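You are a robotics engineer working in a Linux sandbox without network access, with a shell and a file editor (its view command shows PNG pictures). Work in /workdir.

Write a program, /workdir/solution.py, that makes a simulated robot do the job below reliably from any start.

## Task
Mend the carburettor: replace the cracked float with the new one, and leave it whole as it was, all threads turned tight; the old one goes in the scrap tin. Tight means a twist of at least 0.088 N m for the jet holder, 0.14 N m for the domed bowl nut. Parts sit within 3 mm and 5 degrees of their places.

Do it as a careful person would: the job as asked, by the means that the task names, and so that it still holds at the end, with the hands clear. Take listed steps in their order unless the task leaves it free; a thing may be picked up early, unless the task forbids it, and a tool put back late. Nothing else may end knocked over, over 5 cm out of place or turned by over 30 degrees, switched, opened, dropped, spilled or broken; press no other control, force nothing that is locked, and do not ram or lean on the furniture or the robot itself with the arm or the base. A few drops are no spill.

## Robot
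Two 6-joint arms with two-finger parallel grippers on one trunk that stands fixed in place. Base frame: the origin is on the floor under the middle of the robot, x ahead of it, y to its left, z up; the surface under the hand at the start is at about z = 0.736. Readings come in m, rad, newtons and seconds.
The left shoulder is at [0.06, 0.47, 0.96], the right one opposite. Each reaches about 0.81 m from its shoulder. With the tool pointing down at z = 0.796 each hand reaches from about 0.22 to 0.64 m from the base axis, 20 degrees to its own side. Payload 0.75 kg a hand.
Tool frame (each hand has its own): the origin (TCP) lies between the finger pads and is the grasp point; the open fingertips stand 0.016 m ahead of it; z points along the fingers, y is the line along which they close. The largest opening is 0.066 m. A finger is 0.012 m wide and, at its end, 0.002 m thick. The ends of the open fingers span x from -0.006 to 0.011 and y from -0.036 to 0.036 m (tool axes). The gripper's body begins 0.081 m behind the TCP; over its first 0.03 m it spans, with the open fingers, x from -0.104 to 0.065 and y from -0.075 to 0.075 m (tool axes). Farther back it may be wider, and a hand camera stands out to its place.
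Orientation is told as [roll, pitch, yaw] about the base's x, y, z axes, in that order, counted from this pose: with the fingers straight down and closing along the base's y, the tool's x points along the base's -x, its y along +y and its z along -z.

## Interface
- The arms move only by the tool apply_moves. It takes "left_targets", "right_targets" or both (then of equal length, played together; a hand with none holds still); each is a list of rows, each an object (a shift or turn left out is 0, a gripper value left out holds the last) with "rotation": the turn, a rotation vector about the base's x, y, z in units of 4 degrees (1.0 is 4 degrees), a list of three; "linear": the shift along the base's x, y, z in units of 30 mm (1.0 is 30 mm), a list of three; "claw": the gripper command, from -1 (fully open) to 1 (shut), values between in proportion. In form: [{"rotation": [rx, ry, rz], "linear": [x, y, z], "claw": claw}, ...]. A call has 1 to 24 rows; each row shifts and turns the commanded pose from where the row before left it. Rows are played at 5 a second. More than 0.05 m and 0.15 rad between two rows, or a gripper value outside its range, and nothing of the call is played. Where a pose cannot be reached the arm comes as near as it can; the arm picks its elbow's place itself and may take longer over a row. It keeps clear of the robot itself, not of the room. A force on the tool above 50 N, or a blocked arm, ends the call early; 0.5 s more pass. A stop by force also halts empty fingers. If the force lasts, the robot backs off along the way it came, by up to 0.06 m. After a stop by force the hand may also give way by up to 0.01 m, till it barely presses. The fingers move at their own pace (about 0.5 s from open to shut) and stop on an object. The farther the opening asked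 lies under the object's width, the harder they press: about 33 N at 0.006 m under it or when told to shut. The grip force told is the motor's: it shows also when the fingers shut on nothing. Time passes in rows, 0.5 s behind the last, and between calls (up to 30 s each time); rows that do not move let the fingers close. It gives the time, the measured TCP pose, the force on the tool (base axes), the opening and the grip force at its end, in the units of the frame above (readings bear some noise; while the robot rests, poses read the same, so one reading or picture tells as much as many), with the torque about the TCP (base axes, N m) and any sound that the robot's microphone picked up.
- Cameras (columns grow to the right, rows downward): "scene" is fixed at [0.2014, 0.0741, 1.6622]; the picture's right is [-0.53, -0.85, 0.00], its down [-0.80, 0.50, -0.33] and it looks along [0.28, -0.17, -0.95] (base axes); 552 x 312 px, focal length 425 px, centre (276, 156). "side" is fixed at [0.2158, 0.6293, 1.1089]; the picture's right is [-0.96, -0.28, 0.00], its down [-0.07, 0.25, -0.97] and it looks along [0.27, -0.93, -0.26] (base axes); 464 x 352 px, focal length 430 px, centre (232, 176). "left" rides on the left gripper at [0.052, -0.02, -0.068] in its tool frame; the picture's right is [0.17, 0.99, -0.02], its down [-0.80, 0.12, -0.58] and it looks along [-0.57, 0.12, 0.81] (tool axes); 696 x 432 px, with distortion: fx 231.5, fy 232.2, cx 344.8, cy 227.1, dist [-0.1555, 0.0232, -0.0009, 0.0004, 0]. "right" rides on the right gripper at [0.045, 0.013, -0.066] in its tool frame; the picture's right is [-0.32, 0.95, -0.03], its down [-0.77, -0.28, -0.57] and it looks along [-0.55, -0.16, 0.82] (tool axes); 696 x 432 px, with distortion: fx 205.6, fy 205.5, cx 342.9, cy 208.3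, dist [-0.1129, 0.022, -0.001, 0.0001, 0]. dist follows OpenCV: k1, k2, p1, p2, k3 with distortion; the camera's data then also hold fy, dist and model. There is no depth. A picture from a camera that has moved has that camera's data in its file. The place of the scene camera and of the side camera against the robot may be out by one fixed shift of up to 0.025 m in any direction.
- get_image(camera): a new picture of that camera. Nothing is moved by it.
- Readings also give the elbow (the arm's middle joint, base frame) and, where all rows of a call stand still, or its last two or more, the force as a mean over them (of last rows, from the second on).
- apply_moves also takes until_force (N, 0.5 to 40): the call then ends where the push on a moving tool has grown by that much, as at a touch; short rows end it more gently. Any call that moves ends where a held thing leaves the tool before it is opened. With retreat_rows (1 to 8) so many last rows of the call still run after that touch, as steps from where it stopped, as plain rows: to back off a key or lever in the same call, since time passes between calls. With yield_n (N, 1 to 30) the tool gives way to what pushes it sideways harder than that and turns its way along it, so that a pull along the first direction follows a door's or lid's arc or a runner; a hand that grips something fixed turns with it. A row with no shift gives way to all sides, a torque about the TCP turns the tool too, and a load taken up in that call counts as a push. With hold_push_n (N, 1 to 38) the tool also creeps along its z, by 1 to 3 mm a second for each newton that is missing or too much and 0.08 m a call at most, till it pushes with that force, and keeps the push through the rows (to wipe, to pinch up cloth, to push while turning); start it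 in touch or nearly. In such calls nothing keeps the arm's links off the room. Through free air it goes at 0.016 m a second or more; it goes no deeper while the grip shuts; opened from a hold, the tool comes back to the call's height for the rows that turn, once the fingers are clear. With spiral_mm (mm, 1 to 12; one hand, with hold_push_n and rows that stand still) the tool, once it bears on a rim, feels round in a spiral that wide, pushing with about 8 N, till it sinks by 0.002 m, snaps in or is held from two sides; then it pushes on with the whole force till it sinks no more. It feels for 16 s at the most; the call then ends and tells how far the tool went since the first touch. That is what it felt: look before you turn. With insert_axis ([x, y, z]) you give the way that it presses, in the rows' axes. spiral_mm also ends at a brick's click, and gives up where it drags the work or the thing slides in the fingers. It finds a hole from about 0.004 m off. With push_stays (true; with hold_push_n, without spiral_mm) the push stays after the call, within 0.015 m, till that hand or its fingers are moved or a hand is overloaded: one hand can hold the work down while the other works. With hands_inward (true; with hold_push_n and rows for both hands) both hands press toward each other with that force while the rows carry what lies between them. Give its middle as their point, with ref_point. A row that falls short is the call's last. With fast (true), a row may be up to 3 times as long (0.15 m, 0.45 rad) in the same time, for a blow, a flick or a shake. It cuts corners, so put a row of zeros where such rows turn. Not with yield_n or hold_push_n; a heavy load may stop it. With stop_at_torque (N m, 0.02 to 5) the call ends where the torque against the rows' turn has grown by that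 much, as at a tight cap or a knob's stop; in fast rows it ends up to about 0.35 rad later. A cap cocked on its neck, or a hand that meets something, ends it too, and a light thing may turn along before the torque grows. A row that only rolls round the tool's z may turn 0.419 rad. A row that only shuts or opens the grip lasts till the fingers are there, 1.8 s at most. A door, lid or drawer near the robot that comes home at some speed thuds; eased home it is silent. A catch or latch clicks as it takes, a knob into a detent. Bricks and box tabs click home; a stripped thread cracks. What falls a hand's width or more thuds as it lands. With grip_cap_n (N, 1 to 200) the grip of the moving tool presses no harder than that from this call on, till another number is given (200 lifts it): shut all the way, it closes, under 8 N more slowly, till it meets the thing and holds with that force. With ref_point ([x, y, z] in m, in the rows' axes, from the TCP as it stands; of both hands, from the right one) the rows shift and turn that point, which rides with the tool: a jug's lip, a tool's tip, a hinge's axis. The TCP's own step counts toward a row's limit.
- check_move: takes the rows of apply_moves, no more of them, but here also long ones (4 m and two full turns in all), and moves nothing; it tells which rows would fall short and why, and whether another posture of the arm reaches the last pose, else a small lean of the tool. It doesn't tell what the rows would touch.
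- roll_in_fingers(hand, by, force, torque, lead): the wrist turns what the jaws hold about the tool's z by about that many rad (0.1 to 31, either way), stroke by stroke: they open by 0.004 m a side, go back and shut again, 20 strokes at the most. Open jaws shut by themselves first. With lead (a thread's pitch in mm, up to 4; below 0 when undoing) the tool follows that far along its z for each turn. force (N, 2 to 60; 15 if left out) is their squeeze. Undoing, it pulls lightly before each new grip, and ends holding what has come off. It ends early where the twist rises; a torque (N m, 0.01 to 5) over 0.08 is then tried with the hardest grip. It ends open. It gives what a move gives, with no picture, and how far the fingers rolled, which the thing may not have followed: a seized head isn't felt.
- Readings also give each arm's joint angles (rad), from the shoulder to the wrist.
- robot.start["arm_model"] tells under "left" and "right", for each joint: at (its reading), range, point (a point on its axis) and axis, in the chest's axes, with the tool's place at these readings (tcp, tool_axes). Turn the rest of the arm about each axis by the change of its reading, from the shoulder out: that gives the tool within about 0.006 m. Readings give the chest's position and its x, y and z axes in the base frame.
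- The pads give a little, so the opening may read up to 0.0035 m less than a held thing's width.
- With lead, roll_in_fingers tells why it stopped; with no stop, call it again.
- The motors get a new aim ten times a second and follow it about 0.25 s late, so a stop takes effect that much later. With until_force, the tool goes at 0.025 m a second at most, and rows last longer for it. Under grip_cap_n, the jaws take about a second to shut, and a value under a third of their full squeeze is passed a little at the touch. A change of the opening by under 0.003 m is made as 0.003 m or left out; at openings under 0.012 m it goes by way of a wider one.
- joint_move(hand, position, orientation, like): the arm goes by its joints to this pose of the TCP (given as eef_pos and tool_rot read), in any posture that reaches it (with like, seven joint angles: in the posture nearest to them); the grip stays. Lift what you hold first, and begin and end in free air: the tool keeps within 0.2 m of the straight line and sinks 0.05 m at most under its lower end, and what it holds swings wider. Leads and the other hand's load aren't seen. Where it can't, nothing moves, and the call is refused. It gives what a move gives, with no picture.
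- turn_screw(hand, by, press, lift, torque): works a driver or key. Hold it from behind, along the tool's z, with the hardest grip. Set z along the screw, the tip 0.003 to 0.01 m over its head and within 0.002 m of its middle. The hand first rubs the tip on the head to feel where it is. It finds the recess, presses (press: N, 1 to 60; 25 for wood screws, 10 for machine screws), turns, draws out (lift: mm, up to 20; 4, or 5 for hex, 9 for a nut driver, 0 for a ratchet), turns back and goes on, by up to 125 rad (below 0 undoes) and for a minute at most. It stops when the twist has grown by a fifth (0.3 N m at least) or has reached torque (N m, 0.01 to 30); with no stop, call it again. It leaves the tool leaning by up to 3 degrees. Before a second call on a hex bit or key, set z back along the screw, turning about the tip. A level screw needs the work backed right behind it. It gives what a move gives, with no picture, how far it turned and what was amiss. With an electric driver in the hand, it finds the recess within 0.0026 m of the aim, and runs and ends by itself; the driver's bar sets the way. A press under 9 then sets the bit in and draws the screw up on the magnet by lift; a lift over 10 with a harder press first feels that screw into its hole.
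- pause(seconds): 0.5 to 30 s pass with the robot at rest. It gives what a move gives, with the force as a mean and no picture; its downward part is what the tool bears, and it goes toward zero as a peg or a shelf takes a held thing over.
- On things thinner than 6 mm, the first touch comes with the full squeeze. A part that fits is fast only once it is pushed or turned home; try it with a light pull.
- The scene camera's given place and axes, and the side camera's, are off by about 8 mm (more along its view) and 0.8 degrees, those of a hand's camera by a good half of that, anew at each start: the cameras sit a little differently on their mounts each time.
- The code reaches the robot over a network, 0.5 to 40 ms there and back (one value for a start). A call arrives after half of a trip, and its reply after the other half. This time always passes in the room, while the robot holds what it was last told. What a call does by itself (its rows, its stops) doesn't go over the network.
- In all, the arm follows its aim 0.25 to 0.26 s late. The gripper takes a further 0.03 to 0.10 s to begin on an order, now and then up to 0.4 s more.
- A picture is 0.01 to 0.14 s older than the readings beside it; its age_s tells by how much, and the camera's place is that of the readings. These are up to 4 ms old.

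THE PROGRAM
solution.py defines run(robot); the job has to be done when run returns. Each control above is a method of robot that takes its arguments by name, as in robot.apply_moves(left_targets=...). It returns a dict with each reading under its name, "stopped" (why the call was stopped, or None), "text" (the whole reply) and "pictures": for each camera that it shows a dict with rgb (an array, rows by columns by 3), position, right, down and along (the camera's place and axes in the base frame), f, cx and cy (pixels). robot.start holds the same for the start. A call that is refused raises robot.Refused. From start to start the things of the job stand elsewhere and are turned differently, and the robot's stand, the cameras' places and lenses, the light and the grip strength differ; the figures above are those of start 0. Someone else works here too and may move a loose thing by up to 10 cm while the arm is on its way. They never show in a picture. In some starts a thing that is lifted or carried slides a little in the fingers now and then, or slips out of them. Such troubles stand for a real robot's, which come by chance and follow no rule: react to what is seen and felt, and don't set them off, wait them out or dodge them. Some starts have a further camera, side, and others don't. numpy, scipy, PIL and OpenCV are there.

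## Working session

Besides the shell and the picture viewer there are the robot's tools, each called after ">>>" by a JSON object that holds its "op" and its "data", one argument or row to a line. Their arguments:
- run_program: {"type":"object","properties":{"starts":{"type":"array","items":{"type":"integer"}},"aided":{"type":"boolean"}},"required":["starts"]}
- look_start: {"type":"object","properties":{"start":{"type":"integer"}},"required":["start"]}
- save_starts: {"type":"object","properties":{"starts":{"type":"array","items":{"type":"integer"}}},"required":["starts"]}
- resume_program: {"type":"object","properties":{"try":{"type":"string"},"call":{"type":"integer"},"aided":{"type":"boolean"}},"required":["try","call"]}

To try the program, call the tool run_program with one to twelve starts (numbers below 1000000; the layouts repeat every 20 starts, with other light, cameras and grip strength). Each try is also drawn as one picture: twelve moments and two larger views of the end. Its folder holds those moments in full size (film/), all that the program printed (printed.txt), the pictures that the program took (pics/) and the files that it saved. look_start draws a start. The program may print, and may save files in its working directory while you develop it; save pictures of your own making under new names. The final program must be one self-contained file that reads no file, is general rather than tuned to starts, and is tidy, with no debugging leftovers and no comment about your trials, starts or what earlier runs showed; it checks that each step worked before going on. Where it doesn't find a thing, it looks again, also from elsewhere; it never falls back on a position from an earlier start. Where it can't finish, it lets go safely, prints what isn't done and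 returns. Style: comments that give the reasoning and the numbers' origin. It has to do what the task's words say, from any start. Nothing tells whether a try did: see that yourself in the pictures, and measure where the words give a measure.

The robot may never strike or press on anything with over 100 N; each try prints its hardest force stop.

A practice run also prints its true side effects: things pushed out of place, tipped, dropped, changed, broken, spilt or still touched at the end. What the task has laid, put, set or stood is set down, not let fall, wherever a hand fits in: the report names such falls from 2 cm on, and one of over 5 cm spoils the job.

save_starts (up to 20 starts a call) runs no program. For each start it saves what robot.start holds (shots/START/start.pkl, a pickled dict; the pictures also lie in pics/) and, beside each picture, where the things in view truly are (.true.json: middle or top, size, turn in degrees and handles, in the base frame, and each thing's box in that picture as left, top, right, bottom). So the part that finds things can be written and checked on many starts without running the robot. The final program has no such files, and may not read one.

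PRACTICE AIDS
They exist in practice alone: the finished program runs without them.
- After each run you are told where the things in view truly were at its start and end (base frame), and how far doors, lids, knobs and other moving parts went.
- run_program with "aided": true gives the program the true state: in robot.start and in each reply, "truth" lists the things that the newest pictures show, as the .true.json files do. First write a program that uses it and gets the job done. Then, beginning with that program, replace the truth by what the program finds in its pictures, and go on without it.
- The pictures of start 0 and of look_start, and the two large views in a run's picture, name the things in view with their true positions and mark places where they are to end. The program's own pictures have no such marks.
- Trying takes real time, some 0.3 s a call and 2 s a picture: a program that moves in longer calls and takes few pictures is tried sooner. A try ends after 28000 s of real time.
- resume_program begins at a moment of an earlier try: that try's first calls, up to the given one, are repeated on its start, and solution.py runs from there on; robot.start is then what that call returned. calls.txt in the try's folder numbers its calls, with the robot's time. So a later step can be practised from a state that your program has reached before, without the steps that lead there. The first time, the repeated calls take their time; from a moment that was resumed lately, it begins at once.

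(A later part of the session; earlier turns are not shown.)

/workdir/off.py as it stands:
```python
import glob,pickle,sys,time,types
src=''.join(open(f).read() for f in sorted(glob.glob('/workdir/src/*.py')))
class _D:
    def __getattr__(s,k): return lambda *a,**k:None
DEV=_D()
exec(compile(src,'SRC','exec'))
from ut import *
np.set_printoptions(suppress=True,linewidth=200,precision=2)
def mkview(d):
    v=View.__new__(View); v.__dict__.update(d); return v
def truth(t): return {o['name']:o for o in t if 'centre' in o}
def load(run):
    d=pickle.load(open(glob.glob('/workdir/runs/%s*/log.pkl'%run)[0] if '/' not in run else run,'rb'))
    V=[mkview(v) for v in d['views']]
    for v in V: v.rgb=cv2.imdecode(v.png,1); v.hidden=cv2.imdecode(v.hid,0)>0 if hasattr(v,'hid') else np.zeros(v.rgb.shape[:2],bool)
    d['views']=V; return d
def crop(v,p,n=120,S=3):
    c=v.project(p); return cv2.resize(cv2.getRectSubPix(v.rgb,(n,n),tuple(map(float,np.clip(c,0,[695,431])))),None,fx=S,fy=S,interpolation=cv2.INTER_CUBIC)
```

```bash
cd /workdir && cat src/20_arm.py src/50_parts.py
```

```text
# ---------------------------------------------------------------- one arm

class Arm:
    """One arm, moved in joint space so that each joint's friction can be allowed for.

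    q and R are the true joint angles and tool axes: the readings plus the calibrated offsets.
    p is the point that is steered: between the fingertips, or the underside of what they hold.
    """

    # How far each joint trails its aim (rad): half the hysteresis seen when it is swept to and fro.
    PLAY = np.array([0.003, 0.014, 0.006, 0.003, 0.002, 0.002])
    # The aims' lead (rad) in the middle of the play, which gravity sets: the centimetre that the tool hangs low.
    SAG = np.array([0, -0.02, -0.006, 0, 0, 0])
    # Joint travel (rad) that counts as one unit of cost in a fine correction; the sticky shoulder is spared.
    EASE = np.array([0.02, 0.004, 0.02, 0.008, 0.012, 0.03])
    # Shift of the aims (rad) for one more newton straight down, from the arm's stiffness of about 1.5 N/mm.
    PRESS = np.array([0, 0.001, 0.0014, 0, 0, 0])

    def __init__(self, robot, side):
        self.robot, self.side = robot, side
        self.kin = Kinematics(robot.start, side)
        self.offsets, self.table = np.zeros(6), None
        self.point = np.zeros(3)
        self.take(robot.start)
        self.aim = self.motors              # what the motors are told, as joint angles
        self.slack = np.zeros(6)            # -1..1: on which side of its play each joint stands
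        self.trail = []                     # each free move of the joints, and how far their aims then led
        self.sag = self.SAG.copy()
        camera = View(robot.start["pictures"][side])
        self.mount = self.R.T @ (camera.C - self.p), self.R.T @ camera.R
        self.top_ray = self.R.T @ camera.rays([(camera.K[0, 2], 0)])[0]
        self.carry(None)

    def take(self, reply):
        """Keep the readings of a reply."""
        read = {key[len(self.side) + 1:]: value for key, value in reply.items()
                if key.startswith(self.side + "_")}
        coarse = self.kin.signs * np.array(read["joint angles"])[MOVING]
        # The pose is told to 0.1 mm, finer than the joint angles are.
        axes = Rotation.from_euler("xyz", read["tool_rot"]).as_matrix() @ FINGERS_DOWN
        fine = self.kin.solve(self.kin.origin + read["eef_pos"], axes, coarse)
        self.motors = coarse if fine is None else fine
        self.q = self.motors + self.offsets
        self.tcp, self.R = self.kin.pose(self.q)
        self.p = self.tcp + self.R @ self.point
        self.width, self.squeeze = read["gripper_width"], read["grip_force"]
        self.force, self.moment = np.array(read["contact_force"]), np.array(read["moment"])
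        self.reply = reply
        DEV.took(self)  #dev
        return reply

    def shift_frame(self, shift):
        self.kin.move(shift)
        self.take(self.reply)

    def carry(self, part):
        """From now on steer this part, which the fingers have centred between them (None: the fingertips)."""
        self.load, self.held_width = part, self.width
        self.point = UP * TIP if part is None else self.R.T @ (part.place - self.tcp) * [1, 0, 1]
        self.p = self.tcp + self.R @ self.point

    def look(self, with_load=False):
        """A picture with the calibrated camera's pose; the fingers are masked, and unless asked for, their load."""
        view = View(self.robot.get_image(camera=self.side)["pictures"][self.side])
        view.motors = self.motors
        view.C, view.R = self.tcp + self.R @ self.mount[0], self.R @ self.mount[1]
        solids = [self.tcp + corners @ self.R.T for corners in finger_solids(self.width)]
        if self.load and not with_load:
            solids.append(self.p + circles([(self.load.radius + 0.002, h) for h in (0, self.load.height)]))
        view.hidden = cover(view, solids)
        DEV.view(view, self)  #dev
        return view

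    def stand_back(self, R, drop, margin):
        """The shift of the hand that brings into view what lies drop below it, and margin all round."""
        lens, ray, back = R @ (self.mount[0] - self.point), R @ self.top_ray, unit(R[:, 0] * LEVEL)
        nearest = lens - ray * (lens[2] + drop) / ray[2]
        return back * max(margin - nearest @ back, 0)

    def attitude(self, place, spin=0.0, lean=0.0):
        """Tool axes over a place. At spin 0 the fingers close across the arm and lean points them outward;
        they always close along a level line, so a part keeps level under any spin."""
        heading = np.arctan2(*(place - self.kin.shoulder)[1::-1])
        return turn(UP * (heading + spin)) @ turn([0, -lean, 0]) @ FINGERS_DOWN

    def upright(self):
        return turn(np.cross(self.R[:, 2], -UP)) @ self.R

    def posture(self, p, R):
        return self.kin.posture(p - R @ self.point, R)

    def within_reach(self, p, R, bend):
        """The point, drawn in toward the shoulder till the elbow keeps that bend (rad)."""
        for _ in range(150):
            q = self.posture(p, R)
            if q is not None and q[2] > bend:
                break
            p = p - 0.002 * unit((p - self.kin.shoulder) * LEVEL)
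        return p

    def play(self, steps, opening=None, rest=1, **options):
        """Play rows for each step of the joints' aims, then rest rows, and check that the load is still held."""
        if not all(self.kin.allows(self.aim + sum(steps[:n + 1])) for n in range(len(steps))):
            raise Trouble("the %s arm would leave its joints' range" % self.side)
        rows, start, (p, R) = [], self.motors, self.kin.pose(self.aim)
        for step in steps:
            self.aim = self.aim + step
            self.slack = np.clip(self.slack + step / self.PLAY, -1, 1)
            p_next, R_next = self.kin.pose(self.aim)
            shift, rotation = p_next - p, turn_between(R, R_next)
            parts = int(max(norm(shift) / 0.048, norm(rotation) / (0.3 if "fast" in options else 0.145))) + 1
            rows += [{"linear": (shift / parts / 0.03).tolist(),
                      "rotation": (np.degrees(rotation) / parts / 4).tolist()} for _ in range(parts)]
            p, R = p_next, R_next
        rows += [{"linear": [0, 0, 0]} for _ in range(rest)]
        if opening is not None:
            rows[0]["claw"] = float(np.clip(1 - 2 * opening / FULL_OPENING, -1, 1))
        for first in range(0, len(rows), 24):
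            targets = {self.side + "_targets": rows[first:first + 24]}
            if self.take(self.robot.apply_moves(**targets, **options))["stopped"]:
                break
        stopped = self.reply["stopped"] or np.abs(self.aim - self.motors).max() > 0.3
        if stopped:                         # the sum of the rows no longer tells the aim
            DEV.note("STOP", stopped)  #dev
            self.aim, self.slack = self.motors + self.sag, np.zeros(6)
            self.refresh()
        elif abs(self.force[2]) < 4.5:
            self.trail.append((self.motors - start, self.aim - self.motors))
        if self.load and self.width < self.held_width - 0.003:      # more than a hexagon's corners make
            part, part.place = self.load, self.p.copy()
            self.carry(None)
            raise Mishap("the %s slipped out of the fingers" % part.name)
        if stopped:
            raise Mishap("the %s arm was stopped on its way" % self.side)

    def jump(self, aim):
        """Go by the joints. The order is absolute, so it also ends any drift in the sum of the rows."""
        p, R = self.kin.pose(aim)
        angles = Rotation.from_matrix(R @ FINGERS_DOWN).as_euler("xyz")
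        like = np.insert(self.kin.signs * aim, 2, 0)
        self.take(self.robot.joint_move(hand=self.side, position=(p - self.kin.origin).tolist(),
                                        orientation=angles.tolist(), like=like.tolist()))
        self.aim, self.slack = aim, np.clip(self.slack + (aim - self.aim) / self.PLAY, -1, 1)

    def refresh(self):
        """Make sure of the aim, and learn from the moves so far where each joint's mid-play lies."""
        with contextlib.suppress(self.robot.Refused):
            self.jump(self.aim)
        for joint, (moves, leads) in enumerate(np.transpose(self.trail)):
            sides = leads[moves > 0.001], leads[moves < -0.001]
            if min(map(len, sides)) >= 3:
                self.sag[joint] = np.mean([np.median(side) for side in sides])

    def glide(self, p, R, pace=0.02, **options):
        """Go in a straight line, pace metres a row; the wrist rolls the way that stays in its range."""
        goal = self.posture(p, R)
        if goal is None:
            raise Trouble("the %s arm cannot reach %s" % (self.side, np.round(p, 3)))
        roll = goal[5] - self.q[5]
        shift, swing = p - self.p, turn_between(self.R, R @ turn(-roll * UP))
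        count = int(max(norm(shift) / pace, (norm(swing) + abs(roll)) / 0.135)) + 1
        steps, q, slack = [], self.q, self.slack
        for part in np.arange(1, count + 1) / count:
            axes = turn(part * swing) @ self.R @ turn(part * roll * UP)
            last, q = q, self.kin.solve(self.p + part * shift - axes @ self.point, axes, q)
            if q is None:
                raise Trouble("the %s arm has no straight way to %s" % (self.side, np.round(p, 3)))
            # A joint that reverses gets its play taken up as it sets off.
            before, slack = slack, np.clip(slack + (q - last) / (0.6 * self.PLAY), -1, 1)
            steps.append(q - last + self.PLAY * (slack - before))
        self.play(steps, **options)

    def roll(self, angle, **options):
        """Turn the last joint alone; seen from above, a positive angle is clockwise and tightens."""
        pieces = int(abs(angle) / 2) + 1
        self.play(pieces * [np.r_[np.zeros(5), angle / pieces]], **options)

    def nudge(self, shift, R):
        """One small correction that puts position before orientation (0.2 mm weighs as 0.25 degrees)."""
        J = self.kin.chain(self.q)[2]
        lead = J[:3] @ ((self.aim - self.motors - self.sag) * [1, 0, 1, 1, 1, 1]) * LEVEL
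        if norm(lead) > 0.008:              # something holds the tool: about 3 N sideways is enough
            shift = shift - unit(lead) * max(shift @ unit(lead), 0)
        weight = np.repeat([1 / 0.0002, 1 / 0.0044], 3)
        J[:3] += np.cross(J[3:].T, self.p - self.tcp).T
        J, wish = J * weight[:, None], np.r_[shift, 0.4 * turn_between(self.R, R)] * weight
        self.play([np.linalg.solve(J.T @ J + np.diag(self.EASE ** -2), J.T @ wish)])

    def settle(self, p, R, within=0.0006, height=0.0015):
        """Correct by halves (whole corrections overshoot) until that near, sideways and in height."""
        for _ in range(25):
            error = p - self.p
            if (norm(error[:2]) < within and abs(error[2]) < max(height, within)
                    and norm(turn_between(self.R, R)) < max(0.012, 8 * within)):
                return True
            self.nudge(0.5 * error, R)
        return False

    def steady(self, **options):
        """Rest with the shoulder's and elbow's aims near mid-play, where the motors' jitter cannot shift them."""
        self.play([(self.motors + self.sag - self.aim) * [0, 0.7, 0.5, 0, 0, 0]], rest=2, **options)

    def creep(self, p, R, step=0.002, limit=3.5):
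        """Go up or down to p in small corrected steps. False if more than limit newtons resist."""
        way, dragging, resisted = np.sign(p[2] - self.p[2]), [2.0], 0
        # First wind the shoulder's aim through its play, or the elbow would swing the hand sideways.
        start, wind = self.q[1], self.PLAY[1] * (1 + way * self.slack[1])
        for _ in range(6 if wind > 0.002 else 0):
            self.play([np.eye(6)[1] * -way * wind])
            wind = 0.004
            if abs(self.q[1] - start) > 0.0008 or -way * self.force[2] > 5:
                break
        for _ in range(int(2 * abs(p[2] - self.p[2]) / step) + 40):
            error, before = p - self.p, self.p[2]
            if way * error[2] < 0.0005:
                return True
            stride = min(step * np.clip(1.6 - norm(error[:2]) / 0.0012, 0.4, 1), max(0.7 * abs(error[2]), 0.0008))
            self.nudge(0.5 * error * LEVEL + way * stride * UP, R)
            push = -way * self.force[2]
            if way * (self.p[2] - before) > 0.0008:
                dragging.append(min(push, 5.0))                 # what friction alone makes the force read
            excess = push - np.median(dragging)
            resisted = resisted + 1 if excess > limit else 0
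            if resisted >= 2 or excess > 2.5 * limit:
                break
        return False

    def bear(self, force):
        """Take all strain off what the tool rests on or grips, then press straight down with about that force."""
        self.play([self.motors + self.sag + self.PRESS * force - self.aim])
        self.slack, start = np.zeros(6), self.p[2]
        for _ in range(6):
            missing = force - self.force[2]
            if abs(missing) < 2 or abs(self.p[2] - start) > 0.0008:
                break
            self.play([self.PRESS * np.clip(missing, -6, 6)])

    def twist(self):
        """The torque against a tightening turn, as the mean of three readings."""
        readings = []
        for _ in range(3):
            self.play([])
            readings.append(self.moment[2])
        return np.mean(readings)

    def grip(self, force):
        self.play([], opening=0, rest=4, grip_cap_n=force)

    def release(self, opening):
        self.carry(None)
        self.play([], opening=opening, rest=2)
# ---------------------------------------------------------------- the carburettor's parts

# Sizes in mm at full scale, measured in the hand cameras; heights count from the carburettor's foot.
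# The whole set is some percent larger or smaller at each start: the washer's height tells the factor.
WASHER_MIDDLE, STUD_TOP, NUT_TOP = 136.5, 146, 153.3
TIN_SIZE, TIN_FLOOR, BOARD_SIZE = np.array([105, 95, 25]), 4, np.array([218, 168, 8])

# A rim is (stacked rings as (radius, height), the quality that falls off outward, the arc that is used).
ALL, NEAR, FAR = (-1, 1), (-0.2, 1), (-1, 0.15)
GASKET = [([(29.7, 85)], "dark", NEAR), ([(25.5, 89.5)], "light", NEAR)]
WASHER_EDGE = [([(10.3, -1.5), (10.3, 1.5)], "red", (-0.6, 1))]
STUD_RINGS = [(3, 137), (3, 144), (2.2, 145)]
FLOAT_RINGS = [(22, 0), (22.6, 1.5), (22.6, 15.5), (22, 17)]
BAFFLE_RINGS = [(18.8, 0), (18.8, 2.5)]
BOWL_RINGS = [(28.5, 0), (27.2, 40), (23.5, 44.5), (19.5, 46.3), (5.8, 50)]
WASHER_RINGS = [(10.3, 0), (10.3, 3)]
NUT_RINGS, JET_RINGS = [(7.4, 0), (7.4, 9.3), (5, 12.8), (1.8, 14.8)], [(8.8, 0), (8.8, 9.3)]
BOWL_HOLE, FLOAT_HOLE = ([(3.3, 50)], "dark", ALL), ([(8.2, 15.3)], "dark", ALL)

# seat: height of the underside when fitted. width: across the gripped faces. squeeze: N (the floats are thin).
# hold: the gripping fingertips' height above the underside. rest: the same where they touch down beside the part
#   (on the baffle's plate; wide open, the lower of the two tips touches a millimetre early).
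# turns: of its thread till it is free. torque: N m, the task's least figure.
# leeway: how much too high it may read when it has gone home; caught on the way, it stands higher than that.
# rims: what its place is measured by. marks: what tells it from wood, shadows and the other parts, if not the rims.
# held: what shows between the fingers. proof: the least score of its first rim when it sits right on the stud
#   (a washer that hangs askew still scores 0.6).
# falls: how it may lie other than upright. bore: radius of a hole that shows whichever way up it lies.
PARTS = {
    "domed nut": dict(seat=138, height=15, radius=8, width=14, hold=3, squeeze=20, turns=5.5, torque=0.14,
                      leeway=2, rims=[(NUT_RINGS, "brass", ALL)],
                      marks=[(NUT_RINGS, "brass", ALL), (NUT_RINGS, "any", ALL)]),
    "washer": dict(seat=135, height=3, radius=10.4, width=20.8, hold=0, squeeze=10, leeway=2, proof=0.8, falls="",
                   rims=[(WASHER_RINGS, "red", ALL)], held=[(WASHER_RINGS, "red", NEAR)]),
    "bowl": dict(seat=85, height=50, radius=28.5, width=56, hold=16, rest=1, squeeze=20, falls="side over",
                 rims=[(BOWL_RINGS, "any", ALL), BOWL_HOLE], marks=[(BOWL_RINGS[1:], "grey", ALL), BOWL_HOLE],
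                 held=[BOWL_HOLE], leeway=3.5),
    "jet holder": dict(seat=117.5, height=9.3, radius=9.6, width=16.8, hold=3.5, squeeze=20, turns=4, torque=0.088,
                       rims=[(JET_RINGS, "brass", ALL)],
                       marks=[(JET_RINGS, "brass", ALL), (JET_RINGS, "any", ALL), ([(5, 9.3)], "any", ALL)]),
    "baffle": dict(seat=107.5, height=10, radius=18.8, width=15.5, hold=4.5, rest=2.5, squeeze=20, falls="over",
                   rims=[(BAFFLE_RINGS, "any", ALL), (BAFFLE_RINGS, "grey", ALL)], bore=5.2,
                   marks=[(BAFFLE_RINGS, "grey", ALL), ([(5.2, 10)], "any", ALL)],
                   held=[(BAFFLE_RINGS, "dark", (0.7, 1))]),
    "cracked float": dict(seat=88.5, height=17, radius=22.6, width=45.2, hold=8, rest=1, squeeze=8,
                          rims=[(FLOAT_RINGS, "any", ALL), FLOAT_HOLE]),
    "new float": dict(seat=88.5, height=17, radius=22.6, width=45.2, hold=8, rest=1, squeeze=8,
                      rims=[(FLOAT_RINGS[2:], "light", ALL), FLOAT_HOLE], held=[FLOAT_HOLE]),
}


def scaled(rims, mm):
    return [(np.array(rings) * mm, quality, facing) for rings, quality, facing in rims]


class Part:
    """A part in metres; place is the middle of its underside, on what holds it, home whether it is refitted."""

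    def __init__(self, name, mm, seat, height, radius, width, hold, squeeze, rims,
                 marks=(), held=(), falls="side", bore=0, rest=0, turns=0, torque=0, leeway=3, proof=0.55):
        self.name, self.squeeze, self.turns, self.torque, self.proof = name, squeeze, turns, torque, proof
        self.seat, self.height, self.radius, self.width = seat * mm, height * mm, radius * mm, width * mm
        self.hold, self.rest, self.leeway, self.small = hold * mm, rest * mm, leeway * mm, hold < 5
        self.rims, self.marks, self.held = scaled(rims, mm), scaled(marks or rims, mm), scaled(held, mm)
        self.shape = np.array(FLOAT_RINGS) * mm if "float" in name else self.rims[0][0]
        self.falls, self.bore = falls, bore * mm
        self.opening = min(self.width + 0.014, FULL_OPENING)
        self.place, self.axis, self.on, self.home = None, UP, "stud", False

    def ways_to_lie(self, count):
        """Where its own top may point after a fall: up, down, or count level directions."""
        return [UP] + [-UP] * ("over" in self.falls) + list(circles([(1, 0)], count)) * ("side" in self.falls)

    def middle(self, axis):
        return UP * (self.height if axis[2] else self.width) / 2

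    def solids(self, axis):
        """Corners of its outline and of its bore's upper edge, about the point that it lies on."""
        corners = circles(self.shape, 24) - UP * self.height / 2
        corners = self.middle(axis) + corners @ turn(np.cross(UP, axis) * np.pi / 2).T * (axis[2] or 1)
        return [corners] + [circles([(self.bore, self.height)])] * bool(self.bore)
```

```bash
cd /workdir && cat calls.py; python3 calls.py 031_start218 1812 1956 | cut -c1-200
```

```text
from off import *
d=pickle.load(open(glob.glob("runs/%s*/log.pkl"%sys.argv[1])[0],"rb")); a,b=int(sys.argv[2]),int(sys.argv[3]); ref=None
f1=lambda v,k=1,n=1:'['+' '.join('%.*f'%(n,x*k) for x in v)+']'
for i in range(a,min(b,len(d['calls'])),int(sys.argv[4]) if len(sys.argv)>4 else 1):
    k=d['calls'][i]
    if 'p' not in k: continue
    p=k['p']
    if ref is None: ref=p; print('ref',f1(ref,1e3))
    print(i+1,f1(p-ref,1e3),'t',f1(k['R'][:2,2],57.3),'r%.2f w%.1f g%.0f'%(k['q'][5],k['w']*1e3,k['g']),'F',f1(k['f']),'%.2f'%k['m'][2],f1(k['lag'][:3],1e3,0),(k['reply']['stopped'] or '')[30:60])
ref [393.3 207.5 733.9]
1813 [0.0 0.0 0.0] t [0.0 -0.2] r0.01 w27.3 g0 F [0.4 -0.4 -1.8] 0.01 [-1 -36 -9] 
1814 [1.2 -0.7 0.6] t [0.5 -0.3] r0.00 w27.3 g0 F [3.1 -3.7 -3.2] 0.02 [1 -39 -9] 
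1815 [0.1 0.2 1.7] t [0.2 -0.2] r0.01 w27.3 g0 F [1.2 -1.9 -3.0] -0.04 [-0 -38 -8] 
1816 [-0.1 0.3 1.7] t [0.1 -0.1] r0.01 w27.3 g0 F [3.7 -2.6 -2.1] 0.00 [-1 -41 -6] 
1817 [0.5 -0.3 2.5] t [0.2 -0.2] r0.00 w27.3 g0 F [3.4 -2.5 -3.8] 0.02 [-1 -43 -2] 
1819 [-0.5 0.4 2.6] t [0.0 -0.1] r0.00 w27.3 g0 F [3.1 -3.0 -3.9] -0.02 [-2 -43 -2] 
1820 [-0.5 0.4 2.6] t [0.0 -0.1] r0.00 w27.3 g0 F [4.0 -3.1 -4.0] -0.05 [-3 -44 -0] 
1821 [-1.1 1.4 2.7] t [-0.0 0.0] r0.01 w27.3 g0 F [3.4 -3.4 -4.0] -0.05 [-5 -44 -1] 
1822 [-2.5 0.5 2.7] t [-0.0 0.0] r0.00 w27.3 g0 F [4.0 -3.7 -2.7] -0.03 [-3 -43 -3] 
1823 [-3.0 0.8 2.8] t [-0.2 0.2] r0.00 w27.3 g0 F [-0.4 -0.3 -1.9] -0.01 [-3 -30 -3] 
1824 [-4.1 1.3 2.8] t [-0.4 0.4] r-0.00 w12.5 g17 F [0.1 0.9 0.6] 0.02 [-1 -30 -4] 
1826 [-3.1 0.2 0.0] t [-0.4 0.3] r-0.00 w12.5 g17 F [0.2 -1.2 -2.8] 0.01 [-1 -43 -4] 
1827 [-2.4 -0.3 1.0] t [-0.1 0.3] r-0.00 w12.5 g18 F [3.5 -1.5 -2.2] 0.00 [0 -45 -4] 
1828 [-1.8 -0.8 5.5] t [0.1 0.1] r-0.00 w12.5 g17 F [0.7 -1.2 -3.2] -0.01 [0 -42 -5] 
1829 [-1.2 -1.1 8.2] t [0.2 0.0] r-0.01 w12.5 g17 F [2.6 -3.0 -3.4] -0.02 [1 -40 -3] 
1830 [-0.4 -3.2 171.6] t [0.2 -0.0] r-0.01 w12.5 g17 F [0.6 0.6 -3.8] 0.04 [3 -48 -9] 
1831 [-57.1 -187.8 178.9] t [-0.1 -0.3] r-2.59 w12.5 g17 F [-1.3 2.0 0.8] -0.01 [-2 -1 -23] 
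1832 [-56.4 -189.0 179.1] t [-0.0 -0.5] r-2.59 w12.5 g18 F [-4.0 6.4 -1.0] 0.02 [-2 -3 -18] 
1833 [-55.5 -190.0 151.8] t [0.1 0.3] r-2.60 w12.5 g17 F [1.1 0.0 1.3] -0.01 [-3 -6 -3] 
1834 [-54.4 -190.5 151.9] t [0.3 0.1] r-2.60 w12.5 g17 F [1.5 -2.2 1.2] 0.00 [-4 -18 -5] 
1836 [-54.3 -190.5 151.3] t [0.3 0.2] r-2.60 w12.5 g17 F [0.2 0.2 1.5] -0.01 [-4 -7 -3] 
1837 [-55.8 -191.1 149.8] t [0.3 0.3] r-2.61 w12.5 g17 F [2.0 -1.5 1.7] -0.03 [-2 -9 -3] 
1838 [-56.3 -191.7 150.0] t [0.2 0.1] r-2.61 w12.5 g17 F [1.0 -0.8 2.4] 0.00 [-2 -7 1] 
1839 [-56.4 -191.5 147.1] t [0.2 0.1] r-2.61 w12.5 g17 F [-0.3 -0.1 -0.1] -0.03 [-1 -8 -2] 
1840 [-56.9 -190.9 144.5] t [0.1 0.2] r-2.61 w12.5 g17 F [0.9 -1.3 1.6] -0.05 [-1 -9 -3] 
1841 [-58.0 -191.3 142.7] t [-0.2 0.2] r-2.60 w12.5 g18 F [-2.1 3.3 0.2] 0.00 [-0 -10 0] 
1842 [-58.2 -190.5 140.4] t [-0.4 0.4] r-2.60 w12.5 g17 F [-2.8 3.9 -1.5] 0.02 [-0 -13 1] 
1843 [-57.4 -191.1 140.5] t [-0.2 0.4] r-2.60 w12.5 g18 F [0.9 0.2 1.2] -0.04 [1 -15 5] 
1844 [-57.4 -191.1 140.5] t [-0.2 0.4] r-2.60 w12.5 g17 F [-0.2 -0.6 1.4] -0.01 [2 -15 7] 
1845 [-57.5 -191.1 139.3] t [-0.1 0.3] r-2.60 w12.5 g17 F [0.1 -1.0 0.9] 0.00 [3 -15 1] 
1846 [-57.5 -191.1 139.3] t [-0.1 0.3] r-2.60 w12.5 g17 F [0.9 -1.1 1.1] 0.01 [3 -16 1] 
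1847 [-57.7 -191.3 138.9] t [-0.1 0.2] r-2.60 w12.5 g17 F [2.2 -2.5 0.8] -0.02 [4 -15 -3] 
1848 [-57.3 -190.9 138.7] t [-0.2 0.2] r-2.60 w12.5 g18 F [1.7 -2.4 1.3] -0.01 [3 -17 -4] 
1849 [-56.9 -190.1 138.7] t [-0.2 0.4] r-2.60 w12.5 g17 F [-1.4 3.5 -0.5] -0.03 [3 -18 -4] 
1850 [-56.7 -190.4 138.6] t [-0.2 0.3] r-2.60 w12.5 g17 F [1.1 -1.6 0.8] -0.04 [2 -19 -5] 
1851 [-56.7 -190.4 138.6] t [-0.2 0.3] r-2.60 w12.5 g17 F [1.9 -0.5 -0.3] -0.04 [2 -20 -6] 
1852 [-56.7 -190.4 138.6] t [-0.2 0.3] r-2.60 w12.5 g17 F [0.0 0.7 0.8] 0.00 [1 -21 -7] 
1853 [-56.8 -190.2 138.6] t [-0.2 0.3] r-2.60 w12.5 g17 F [-0.7 2.1 -1.1] 0.02 [1 -21 -10] 
1854 [-56.7 -190.4 139.0] t [-0.2 0.3] r-2.60 w12.5 g17 F [1.6 -2.0 -0.6] 0.01 [1 -23 -9] 
1855 [-56.7 -190.5 139.0] t [-0.2 0.3] r-2.60 w12.5 g17 F [-1.0 4.4 -2.4] 0.04 [0 -24 -9] 
1856 [-56.5 -191.2 139.7] t [-0.1 0.2] r-2.60 w12.5 g18 F [-2.5 4.7 -1.8] 0.02 [0 -26 -6] 
1857 [-56.7 -191.1 139.7] t [-0.3 0.2] r-2.60 w12.5 g17 F [-2.3 3.5 -0.1] -0.02 [-0 -14 -6] 
1858 [-56.6 -191.3 139.8] t [-0.1 0.1] r-2.60 w12.5 g18 F [-1.3 1.6 0.3] -0.02 [1 -9 -8] 
1859 [-56.2 -192.0 139.2] t [-0.0 -0.0] r-2.60 w12.5 g18 F [0.5 -0.3 1.9] -0.05 [1 -10 -3] 
1860 [-56.4 -191.4 138.9] t [-0.2 0.1] r-2.60 w12.5 g17 F [-1.0 3.6 -0.1] -0.01 [-0 -10 -0] 
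1861 [-56.7 -191.5 138.4] t [-0.2 0.1] r-2.60 w12.5 g17 F [-2.5 2.6 0.9] -0.05 [0 -10 2] 
1862 [-56.5 -191.6 138.3] t [-0.2 0.1] r-2.60 w12.5 g18 F [-0.2 0.1 2.1] -0.04 [-0 -10 7] 
1863 [-56.4 -191.3 136.8] t [-0.0 0.0] r-2.60 w12.5 g18 F [0.6 -1.1 7.5] -0.03 [-0 -9 6] 
1864 [-56.4 -191.3 136.7] t [-0.0 0.0] r-2.60 w12.5 g18 F [1.6 0.3 12.8] -0.01 [-0 -9 10] 
1866 [-56.3 -191.4 137.7] t [-0.0 0.2] r-2.60 w12.5 g17 F [-3.0 5.1 -1.4] 0.00 [1 -26 1] 
1867 [-56.4 -191.5 138.0] t [-0.1 0.2] r-2.60 w12.5 g17 F [3.1 -4.3 0.7] -0.04 [0 -40 3] 
1868 [-56.4 -191.5 138.0] t [-0.1 0.2] r-2.60 w12.5 g18 F [2.4 -1.9 -1.2] -0.04 [0 -44 3] 
1869 [-56.4 -191.5 138.1] t [-0.0 0.2] r-2.60 w12.5 g18 F [4.0 -4.0 0.3] -0.02 [1 -47 2] 
1870 [-56.4 -191.5 138.0] t [-0.1 0.2] r-2.60 w12.5 g18 F [2.2 -1.7 -2.1] 0.04 [0 -52 3] 
1871 [-55.6 -192.5 141.4] t [0.3 -0.4] r-2.60 w12.5 g17 F [5.0 -7.7 -1.2] -0.01 [1 -48 -1] 
1872 [-57.4 -191.4 141.8] t [-0.0 -0.1] r-2.60 w12.5 g17 F [-0.1 -1.6 -2.3] 0.02 [1 -47 -0] 
1873 [-57.4 -191.4 141.8] t [-0.0 -0.1] r-2.60 w12.5 g17 F [3.3 -6.5 -0.4] 0.03 [2 -48 2] 
1874 [-57.1 -191.1 140.9] t [-0.0 -0.1] r-2.60 w12.5 g17 F [4.4 -7.9 -0.5] -0.01 [2 -49 1] 
1875 [-56.6 -190.1 140.1] t [-0.2 -0.1] r-2.60 w12.5 g18 F [4.2 -7.6 -0.9] 0.01 [-1 -49 -3] 
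1876 [-55.6 -189.6 140.2] t [0.1 0.1] r-2.60 w12.5 g18 F [4.3 -5.7 -1.2] 0.01 [-1 -51 -1] 
1877 [-55.8 -189.5 141.6] t [0.2 -0.0] r-2.60 w12.5 g17 F [5.2 -8.3 -0.1] 0.02 [-2 -47 -5] 
1878 [-56.9 -188.8 141.6] t [-0.0 0.1] r-2.60 w12.5 g17 F [0.2 -0.3 -2.4] 0.01 [-3 -46 -6] 
1879 [-57.0 -188.8 141.6] t [-0.0 0.1] r-2.60 w12.5 g17 F [1.0 -0.6 -2.0] -0.02 [-4 -45 -8] 
1880 [-57.3 -189.0 141.6] t [-0.0 0.2] r-2.60 w12.5 g17 F [1.0 -0.2 -2.3] 0.00 [-4 -45 -9] 
1881 [-57.4 -189.1 141.6] t [-0.0 0.2] r-2.60 w12.5 g17 F [1.5 -0.9 -1.4] -0.02 [-4 -44 -9] 
1882 [-57.3 -190.4 142.6] t [0.1 -0.0] r-2.60 w12.5 g17 F [0.1 -0.3 -2.2] -0.02 [-3 -44 -6] 
1883 [-57.4 -192.0 140.9] t [0.3 -0.3] r-2.60 w12.5 g18 F [2.3 -4.8 1.6] -0.01 [-1 -20 -10] 
1884 [-58.6 -190.8 141.1] t [0.1 -0.0] r-2.61 w12.5 g18 F [-1.7 3.5 -1.3] -0.01 [1 -19 -10] 
1885 [-57.9 -191.2 141.9] t [0.1 -0.2] r-2.60 w12.5 g18 F [-1.8 1.8 0.3] -0.03 [1 -17 -8] 
1886 [-57.8 -191.4 141.9] t [0.2 -0.2] r-2.60 w12.5 g18 F [-0.9 1.0 0.7] 0.03 [2 -17 -6] 
1887 [-57.6 -191.5 142.3] t [0.2 -0.4] r-2.60 w12.5 g17 F [-4.2 5.6 -1.1] 0.01 [3 -15 -5] 
1888 [-57.0 -191.0 142.3] t [0.2 -0.4] r-2.60 w12.5 g17 F [-1.0 1.8 -0.1] -0.02 [2 -14 -5] 
1889 [-56.9 -191.2 142.3] t [0.2 -0.4] r-2.60 w12.5 g17 F [1.5 -2.1 1.6] -0.03 [3 -13 -1] 
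1890 [-56.4 -191.1 140.8] t [0.2 -0.4] r-2.60 w12.5 g17 F [0.9 -2.7 1.6] 0.02 [2 -14 -2] 
1891 [-56.9 -190.4 140.7] t [0.1 -0.1] r-2.61 w12.5 g17 F [-1.8 1.8 -0.1] -0.02 [2 -14 2] 
1892 [-56.9 -190.4 140.7] t [0.1 -0.1] r-2.61 w12.5 g17 F [-1.0 1.2 0.8] 0.01 [2 -13 5] 
1893 [-57.2 -189.9 139.3] t [0.1 -0.1] r-2.60 w12.5 g18 F [0.3 -1.8 2.0] -0.02 [2 -10 1] 
1894 [-57.0 -190.2 139.3] t [0.2 -0.3] r-2.61 w12.5 g18 F [0.0 0.3 1.4] 0.00 [2 -7 0] 
1895 [-56.8 -189.9 136.7] t [0.1 0.0] r-2.60 w12.5 g17 F [-0.2 1.8 -0.6] 0.02 [1 -12 5] 
1896 [-56.8 -190.0 136.6] t [0.1 -0.0] r-2.60 w12.5 g18 F [-0.6 0.7 3.6] -0.01 [1 -10 7] 
1897 [-56.7 -190.0 136.6] t [0.1 -0.0] r-2.60 w12.5 g17 F [-1.4 1.5 3.9] 0.05 [0 -9 10] 
1898 [-56.6 -190.1 136.5] t [0.1 -0.0] r-2.60 w12.5 g17 F [-0.5 3.0 11.5] 0.00 [0 -8 13] 
1900 [-56.8 -190.1 137.3] t [0.1 0.0] r-2.60 w12.5 g17 F [-3.1 5.5 -1.0] -0.01 [0 -24 -3] 
1901 [-56.3 -190.1 137.6] t [0.2 0.0] r-2.60 w12.5 g17 F [-2.5 2.8 -1.6] 0.02 [0 -38 -2] 
1902 [-56.5 -189.7 137.7] t [0.1 0.2] r-2.60 w12.5 g18 F [-0.5 1.9 -3.0] -0.01 [0 -43 -0] 
1903 [-56.4 -190.3 137.7] t [0.1 -0.0] r-2.60 w12.5 g17 F [0.9 -1.7 -1.5] -0.01 [0 -46 -1] 
1904 [-56.4 -190.3 137.7] t [0.1 -0.0] r-2.60 w12.5 g17 F [-0.2 0.8 -2.1] 0.04 [0 -50 -1] 
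1905 [-56.3 -190.2 137.9] t [0.1 -0.0] r-2.60 w12.5 g18 F [0.0 -1.6 -0.8] -0.02 [-0 -54 -1] 
1906 [-56.3 -190.2 138.0] t [0.1 -0.0] r-2.60 w12.5 g17 F [1.4 -4.2 -1.3] -0.01 [-0 -58 -1] 
1907 [-56.1 -190.6 140.5] t [0.2 -0.2] r-2.60 w12.5 g17 F [1.5 -2.3 -2.4] 0.03 [-0 -55 -3] 
1908 [-56.1 -190.7 142.2] t [0.4 -0.3] r-2.60 w12.5 g17 F [2.3 -2.8 -1.9] -0.02 [-1 -52 -3] 
1909 [-56.0 -191.4 142.8] t [0.5 -0.5] r-2.60 w12.5 g17 F [4.2 -6.3 -0.4] 0.01 [-2 -48 -4] 
1910 [-56.5 -191.5 142.8] t [0.4 -0.5] r-2.60 w12.5 g17 F [2.2 -3.0 -0.9] 0.02 [-2 -47 -3] 
1911 [-56.5 -191.5 142.8] t [0.4 -0.7] r-2.60 w12.5 g17 F [4.1 -6.4 -0.6] -0.02 [-3 -44 -5] 
1912 [-57.9 -190.6 143.9] t [0.1 -0.3] r-2.60 w12.5 g18 F [-1.4 2.7 -2.5] 0.01 [-3 -43 0] 
1913 [-57.9 -190.8 144.1] t [0.2 -0.3] r-2.61 w12.5 g18 F [-0.2 0.5 -0.4] -0.01 [-2 -40 2] 
1914 [-57.9 -190.8 144.1] t [0.2 -0.3] r-2.61 w12.5 g17 F [-0.3 0.7 -0.5] 0.01 [-2 -37 3] 
1915 [-57.4 -192.0 144.1] t [0.2 -0.5] r-2.60 w12.5 g18 F [0.6 -2.0 -0.1] 0.00 [-2 -36 7] 
1916 [-56.9 -192.7 143.4] t [0.5 -0.8] r-2.60 w12.5 g17 F [2.7 -4.3 0.4] 0.00 [-1 -33 6] 
1917 [-57.5 -191.9 141.4] t [0.5 -0.7] r-2.60 w12.5 g17 F [3.3 -4.4 0.2] 0.04 [-0 -31 -1] 
1918 [-57.5 -191.8 141.4] t [0.4 -0.7] r-2.60 w12.5 g17 F [1.8 -1.7 -0.3] 0.01 [-1 -30 -1] 
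1919 [-57.6 -191.6 141.1] t [0.4 -0.7] r-2.60 w12.5 g17 F [1.5 -4.6 0.6] 0.00 [-0 -28 -4] 
1920 [-57.7 -191.3 140.6] t [0.3 -0.5] r-2.60 w12.5 g17 F [3.0 -4.0 0.2] 0.01 [0 -27 -6] 
1921 [-57.7 -191.2 140.5] t [0.3 -0.5] r-2.60 w12.5 g18 F [-0.8 0.2 -1.6] 0.04 [0 -25 -9] 
1922 [-58.4 -190.8 143.0] t [0.1 -0.3] r-2.60 w12.5 g18 F [-1.1 2.5 -1.4] -0.01 [1 -24 -2] 
1923 [-58.4 -190.8 143.0] t [0.1 -0.3] r-2.60 w12.5 g17 F [-1.6 2.2 -0.1] 0.00 [1 -22 -2] 
1924 [-58.3 -191.0 143.0] t [0.2 -0.2] r-2.60 w12.5 g17 F [-2.5 2.8 0.1] 0.01 [2 -21 -1] 
1925 [-58.1 -191.3 143.0] t [0.2 -0.3] r-2.60 w12.5 g17 F [-3.5 3.2 0.2] 0.03 [3 -19 0] 
1926 [-57.4 -192.1 143.0] t [0.4 -0.7] r-2.60 w12.5 g17 F [-1.0 0.5 0.7] -0.02 [3 -15 -2] 
1927 [-57.2 -191.8 141.4] t [0.3 -0.7] r-2.60 w12.5 g18 F [0.9 -2.7 1.1] 0.02 [2 -14 -5] 
1928 [-57.8 -190.6 141.0] t [0.1 -0.4] r-2.60 w12.5 g18 F [-1.8 1.9 -0.3] 0.03 [2 -14 -6] 
1929 [-57.9 -190.5 141.0] t [0.1 -0.2] r-2.60 w12.5 g18 F [-2.6 4.0 -0.3] 0.00 [2 -13 -7] 
1930 [-57.9 -190.5 141.0] t [0.1 -0.2] r-2.60 w12.5 g17 F [-1.5 3.0 0.1] 0.01 [2 -11 -9] 
1931 [-57.7 -190.8 141.1] t [0.1 -0.4] r-2.60 w12.5 g18 F [-3.9 6.3 -0.6] -0.01 [2 -10 -10] 
1932 [-57.7 -190.6 140.4] t [0.1 -0.2] r-2.60 w12.5 g18 F [-4.8 6.0 -0.8] 0.03 [2 -9 -10] 
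1933 [-56.7 -190.5 138.2] t [0.3 -0.0] r-2.61 w12.5 g17 F [-2.9 5.8 -0.3] 0.01 [2 -12 -6] 
1934 [-56.8 -190.6 138.0] t [0.2 -0.0] r-2.61 w12.5 g18 F [-3.4 4.6 0.6] 0.01 [1 -11 -4] 
1935 [-56.8 -190.8 137.9] t [0.2 -0.0] r-2.61 w12.5 g17 F [-2.4 4.0 1.1] 0.01 [1 -11 -1] 
1936 [-57.1 -190.8 136.4] t [0.1 -0.0] r-2.61 w12.5 g17 F [-0.3 2.0 1.9] -0.02 [0 -11 0] 
1937 [-56.9 -190.8 136.4] t [0.1 -0.0] r-2.60 w12.5 g17 F [-3.4 7.5 2.4] 0.01 [-0 -10 3] 
1938 [-56.7 -191.2 136.3] t [0.1 -0.1] r-2.60 w12.5 g18 F [-0.5 3.2 6.3] 0.00 [-1 -9 6] 
1939 [-56.5 -191.4 136.3] t [0.2 -0.3] r-2.60 w12.5 g18 F [0.6 2.1 14.0] 0.03 [-1 -7 6] 
1941 [-56.8 -191.2 136.4] t [0.2 -0.1] r-2.60 w12.5 g17 F [-3.8 5.4 -2.1] -0.03 [1 -25 -4] 
1942 [-56.8 -191.2 136.4] t [0.2 -0.1] r-2.60 w12.5 g17 F [0.5 -1.6 -0.9] -0.01 [1 -23 -1] 
1943 [-56.8 -191.2 136.4] t [0.2 -0.1] r-2.60 w12.5 g18 F [2.5 -4.1 -1.4] 0.01 [1 -39 -1] 
1944 [-56.8 -191.2 136.4] t [0.2 -0.1] r-2.60 w12.5 g17 F [-1.0 0.3 -4.6] -0.01 [1 -43 -1] 
1945 [-56.4 -191.7 136.7] t [0.2 -0.3] r-2.60 w12.5 g17 F [3.2 -5.6 -0.1] 0.01 [0 -47 -1] 
1946 [-56.5 -191.6 136.7] t [0.2 -0.2] r-2.60 w12.5 g18 F [1.2 -2.5 -3.3] -0.02 [1 -51 1] 
1947 [-56.6 -191.5 138.7] t [0.2 -0.1] r-2.60 w12.5 g17 F [-0.2 0.4 -4.0] 0.03 [1 -55 6] 
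1948 [-55.6 -192.8 140.1] t [0.5 -0.7] r-2.60 w12.5 g17 F [3.5 -7.4 0.4] 0.03 [-0 -55 4] 
1949 [-56.1 -192.1 141.2] t [0.5 -0.7] r-2.60 w12.5 g17 F [4.2 -8.4 -0.7] 0.01 [-0 -51 1] 
1950 [-56.6 -191.0 141.1] t [0.4 -0.4] r-2.60 w12.5 g17 F [3.2 -5.0 -0.3] 0.02 [-1 -51 2] 
1951 [-57.3 -190.7 141.1] t [0.2 -0.4] r-2.60 w12.5 g17 F [2.7 -4.3 -0.2] -0.01 [-1 -48 -1] 
1952 [-59.3 -189.6 138.4] t [-0.0 -0.0] r-2.60 w0.0 g26 F [-1.1 0.2 -0.1] 0.00 [1 -23 -8] the held thing left the tool; 
1953 [-59.3 -189.6 138.4] t [-0.0 -0.0] r-2.60 w0.0 g26 F [0.2 -0.1 -0.4] -0.01 [0 -24 -5] 
1955 [-59.3 -191.1 141.1] t [-0.0 -0.0] r-2.60 w26.9 g0 F [0.1 -0.7 -0.5] 0.01 [0 -24 -5] 
1956 [-59.4 -191.6 141.0] t [-0.0 -0.1] r-2.60 w26.9 g0 F [3.5 -5.4 0.7] -0.03 [0 -38 -5] 
```

```bash
cd /workdir && cat t_c2.py; cat x_w2.py; python3 t_c2.py "domed nut" 029 031 2>&1 | tail -50; for s in 200 201 217 218; do echo == $s; grep -A14 "== put domed nut" runs/031_start$s/notes.txt | cut -c1-160; done
```

```text
import glob,re,sys,pickle,numpy as np
np.set_printoptions(suppress=True,precision=1,linewidth=200)
name=sys.argv[1]; key={'bowl':'float bowl','baffle':'baffle','new float':'new float','washer':'washer','domed nut':'bowl nut','jet holder':'jet holder'}[name]
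for run in sys.argv[2:]:
    d=pickle.load(open('runs/%s/log.pkl'%run,'rb')); C=d['calls']; tag=''; print(run)
    for l in open('runs/%s/notes.txt'%run):
        m=re.match(r'\s*\d+ == (.*)',l)
        if m: tag=m.group(1)
        if tag=='put '+name and ' in hand ' in l: print(l.strip())
        m=re.match(r'\s*(\d+) contact (.*)',l)
        if m and tag=='put '+name:
            c=int(m.group(1)); T={o['name']:o for o in C[c]['reply']['truth'] if 'centre' in o}
            b=[o for n,o in T.items() if n.endswith('body')][0]; p=[o for n,o in T.items() if key in n][0]; R=C[c-1]['R']
            rel=(np.array(p['centre'])-b['centre'])*1e3
            print('  ',c,m.group(2),'| true rel',rel,'tool',(rel*[1,1,0]@R)[:2],'tilt',p.get('tilt'),'body',np.array(b['centre'][:2])*1e3,'lean %.0f'%np.degrees(np.arccos(-R[2,2])))
def run(robot):
    job=Job(robot); job.survey(); DEV.checkpoint(job,0); job.move('domed nut','table'); part=job.parts['washer']; arm=job.main
    for k,(sq,back) in enumerate(((20,.002),(20,.0007),(10,.0007),(20,.002),(20,.0007))):
        DEV.checkpoint(job,1+20*k); DEV.note('TRIAL',sq,back); part.squeeze,part.back=sq,back
        job.move('washer','table'); job.move('washer','stud')
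    DEV.checkpoint(job,11); job.move('domed nut','stud'); job.finish(); DEV.note('END')
Traceback (most recent call last):
  File "/workdir/t_c2.py", line 5, in <module>
    d=pickle.load(open('runs/%s/log.pkl'%run,'rb')); C=d['calls']; tag=''; print(run)
                  ~~~~^^^^^^^^^^^^^^^^^^^^^^^^^^^^
FileNotFoundError: [Errno 2] No such file or directory: 'runs/029/log.pkl'
== 200
1763 == put domed nut
1769      T ttor body [418, -59, 809] y-107 t0  bowl nut [419, -57, 903] y48 t1
1792 contact [ 0. -0.  0.] [0.3 0.3 2.1] w13.1 F12 
1793      T ttor body [418, -59, 809] y-107 t0  bowl nut [418, -59, 888] y48 t0
1821 contact [-0.8 -0.4  0. ] [-0.3 -0.1 2.0] w13.1 F10 
1822      T ttor body [418, -59, 809] y-106 t0  bowl nut [418, -59, 888] y49 t0
1851 contact [-1.2 -0.8  0. ] [-1.4 -0.4 2.3] w13.1 F7 
1852      T ttor body [418, -59, 809] y-106 t0  bowl nut [418, -59, 888] y48 t0
1875 contact [1.6 0.4 0. ] [2.6 0.5 2.8] w13.1 F5 
1876      T ttor body [418, -59, 809] y-106 t0  bowl nut [422, -58, 889] y49 t3
1891 contact [ 1.2 -0.4  0. ] [3.1 0.3 2.5] w13.1 F11 
1892      T ttor body [418, -59, 809] y-106 t0  bowl nut [422, -58, 889] y49 t7
1915 contact [ 1.2 -0.4  0. ] [-0.2 -0.3 1.5] w13.1 F10 
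1916      T ttor body [419, -59, 809] y-106 t0  bowl nut [419, -59, 888] y48 t0
1931 done up 0.8751 [-0.04 -0.01  0.   -0.01] [-0.1 -1.1 6.4] w13.1 F-4 
== 201
1763 == put domed nut
1770      T ttor body [433, -53, 806] y-96 t0  bowl nut [434, -54, 904] y107 t0
1794 contact [ 0. -0.  0.] [0.4 -0.1 0.3] w13.3 F12 
1795      T ttor body [433, -53, 806] y-96 t0  bowl nut [433, -53, 884] y107 t0
1816 done up 0.8682 [-0.06  0.   -0.01  0.  ] [-0.4 -1.2 5.0] w13.3 F-1 
1825 nut at [-0.39 -0.88  0.47] 0.897 0.6042
1831 regrip [0.6 0.0 -0.4] w13.3 F2 
1846 done up 1.696 [-0.03  0.    0.02 -0.01] [-0.3 -0.1 6.7] w13.3 F-1 
1852 nut at [-0.05 -0.07  0.06] 0.927 0.6146
1872 regrip [-1.6 -0.9 0.0] w13.3 F-0 
1890 done up 2.523 [-0.03 -0.02 -0.05 -0.01] [-1.3 -3.3 6.2] w13.3 F0 
1896 nut at [-0.88 -1.43  0.69] 0.954 0.7083
1908 regrip [0.6 -0.0 -0.8] w13.3 F1 
1929 done up 3.37 [ 0.04  0.    0.   -0.02] [0.2 0.0 4.7] w13.3 F0 
1936 nut at [ 0.12 -0.38  0.1 ] 0.9752 0.5625
== 217
1688 == put domed nut
1695      T ttor body [312, 141, 817] y-71 t0  bowl nut [312, 141, 909] y-174 t0
1713 contact [0. 0. 0.] [-0.0 -0.3 0.9] w12.5 F9 
1714      T ttor body [312, 141, 817] y-71 t0  bowl nut [312, 141, 891] y-175 t0
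1730 done up 0.867 [ 0.01  0.    0.   -0.01] [-0.2 -0.2 6.1] w12.3 F-3 
1737 nut at [ 0.01 -0.34  0.53] 0.9666 0.7083
1751 regrip [-0.1 0.4 0.5] w12.3 F-0 
1766 done up 1.695 [-0.01  0.    0.01 -0.03] [-0.3 0.4 7.4] w12.3 F0 
1775 nut at [0.29 0.11 0.57] 0.9515 0.8021
1780 regrip [-0.4 0.6 0.8] w12.3 F-0 
1796 done up 2.522 [-0.03 -0.01 -0.04  0.  ] [-0.9 0.4 7.0] w12.3 F1 
1802 nut at [-0.38 -0.07  0.72] 0.9587 0.8542
1810 regrip [0.0 0.3 1.0] w12.3 F1 
1827 done up 3.366 [ 0.    0.02  0.04 -0.03] [-0.1 0.3 6.4] w12.3 F0 
1833 nut at [0.27 0.19 0.79] 0.9575 0.75
== 218
1829 == put domed nut
1835      T ttor body [325, 9, 800] y-86 t0  bowl nut [327, 10, 890] y60 t1
1864 contact [ 0. -0.  0.] [0.4 -0.2 2.4] w12.5 F13 
1865      T ttor body [325, 10, 800] y-86 t0  bowl nut [325, 10, 875] y59 t0
1898 contact [-0.4  0.8  0. ] [0.2 0.9 2.3] w12.5 F12 
1899      T ttor body [325, 11, 800] y-87 t0  bowl nut [325, 11, 875] y60 t0
1939 contact [-0.8 -0.   0. ] [0.2 -0.4 2.1] w12.5 F14 
1940      T ttor body [325, 10, 800] y-87 t0  bowl nut [325, 10, 875] y59 t0
1952 STOP stopped in row 2 (left hand): the held thing left the tool; the commanded pose is now the measured one
1953 MISHAP the domed nut slipped out of the fingers [334.02  16.38 875.  ]
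1954      T ttor body [322, 14, 800] y-89 t0  bowl nut [-445, 91, 3] y118 t107
1955 released [0.0 0.0 0.0] w26.9 F-0 
1977 inspect 0 0.3645 [-3.4  0.2  0. ]
1981 seen [ -13.8    -5.4  -139.38] 0 -0.1
1981 seen [-102.3    21.22 -139.38] 0.4008 0.281
```

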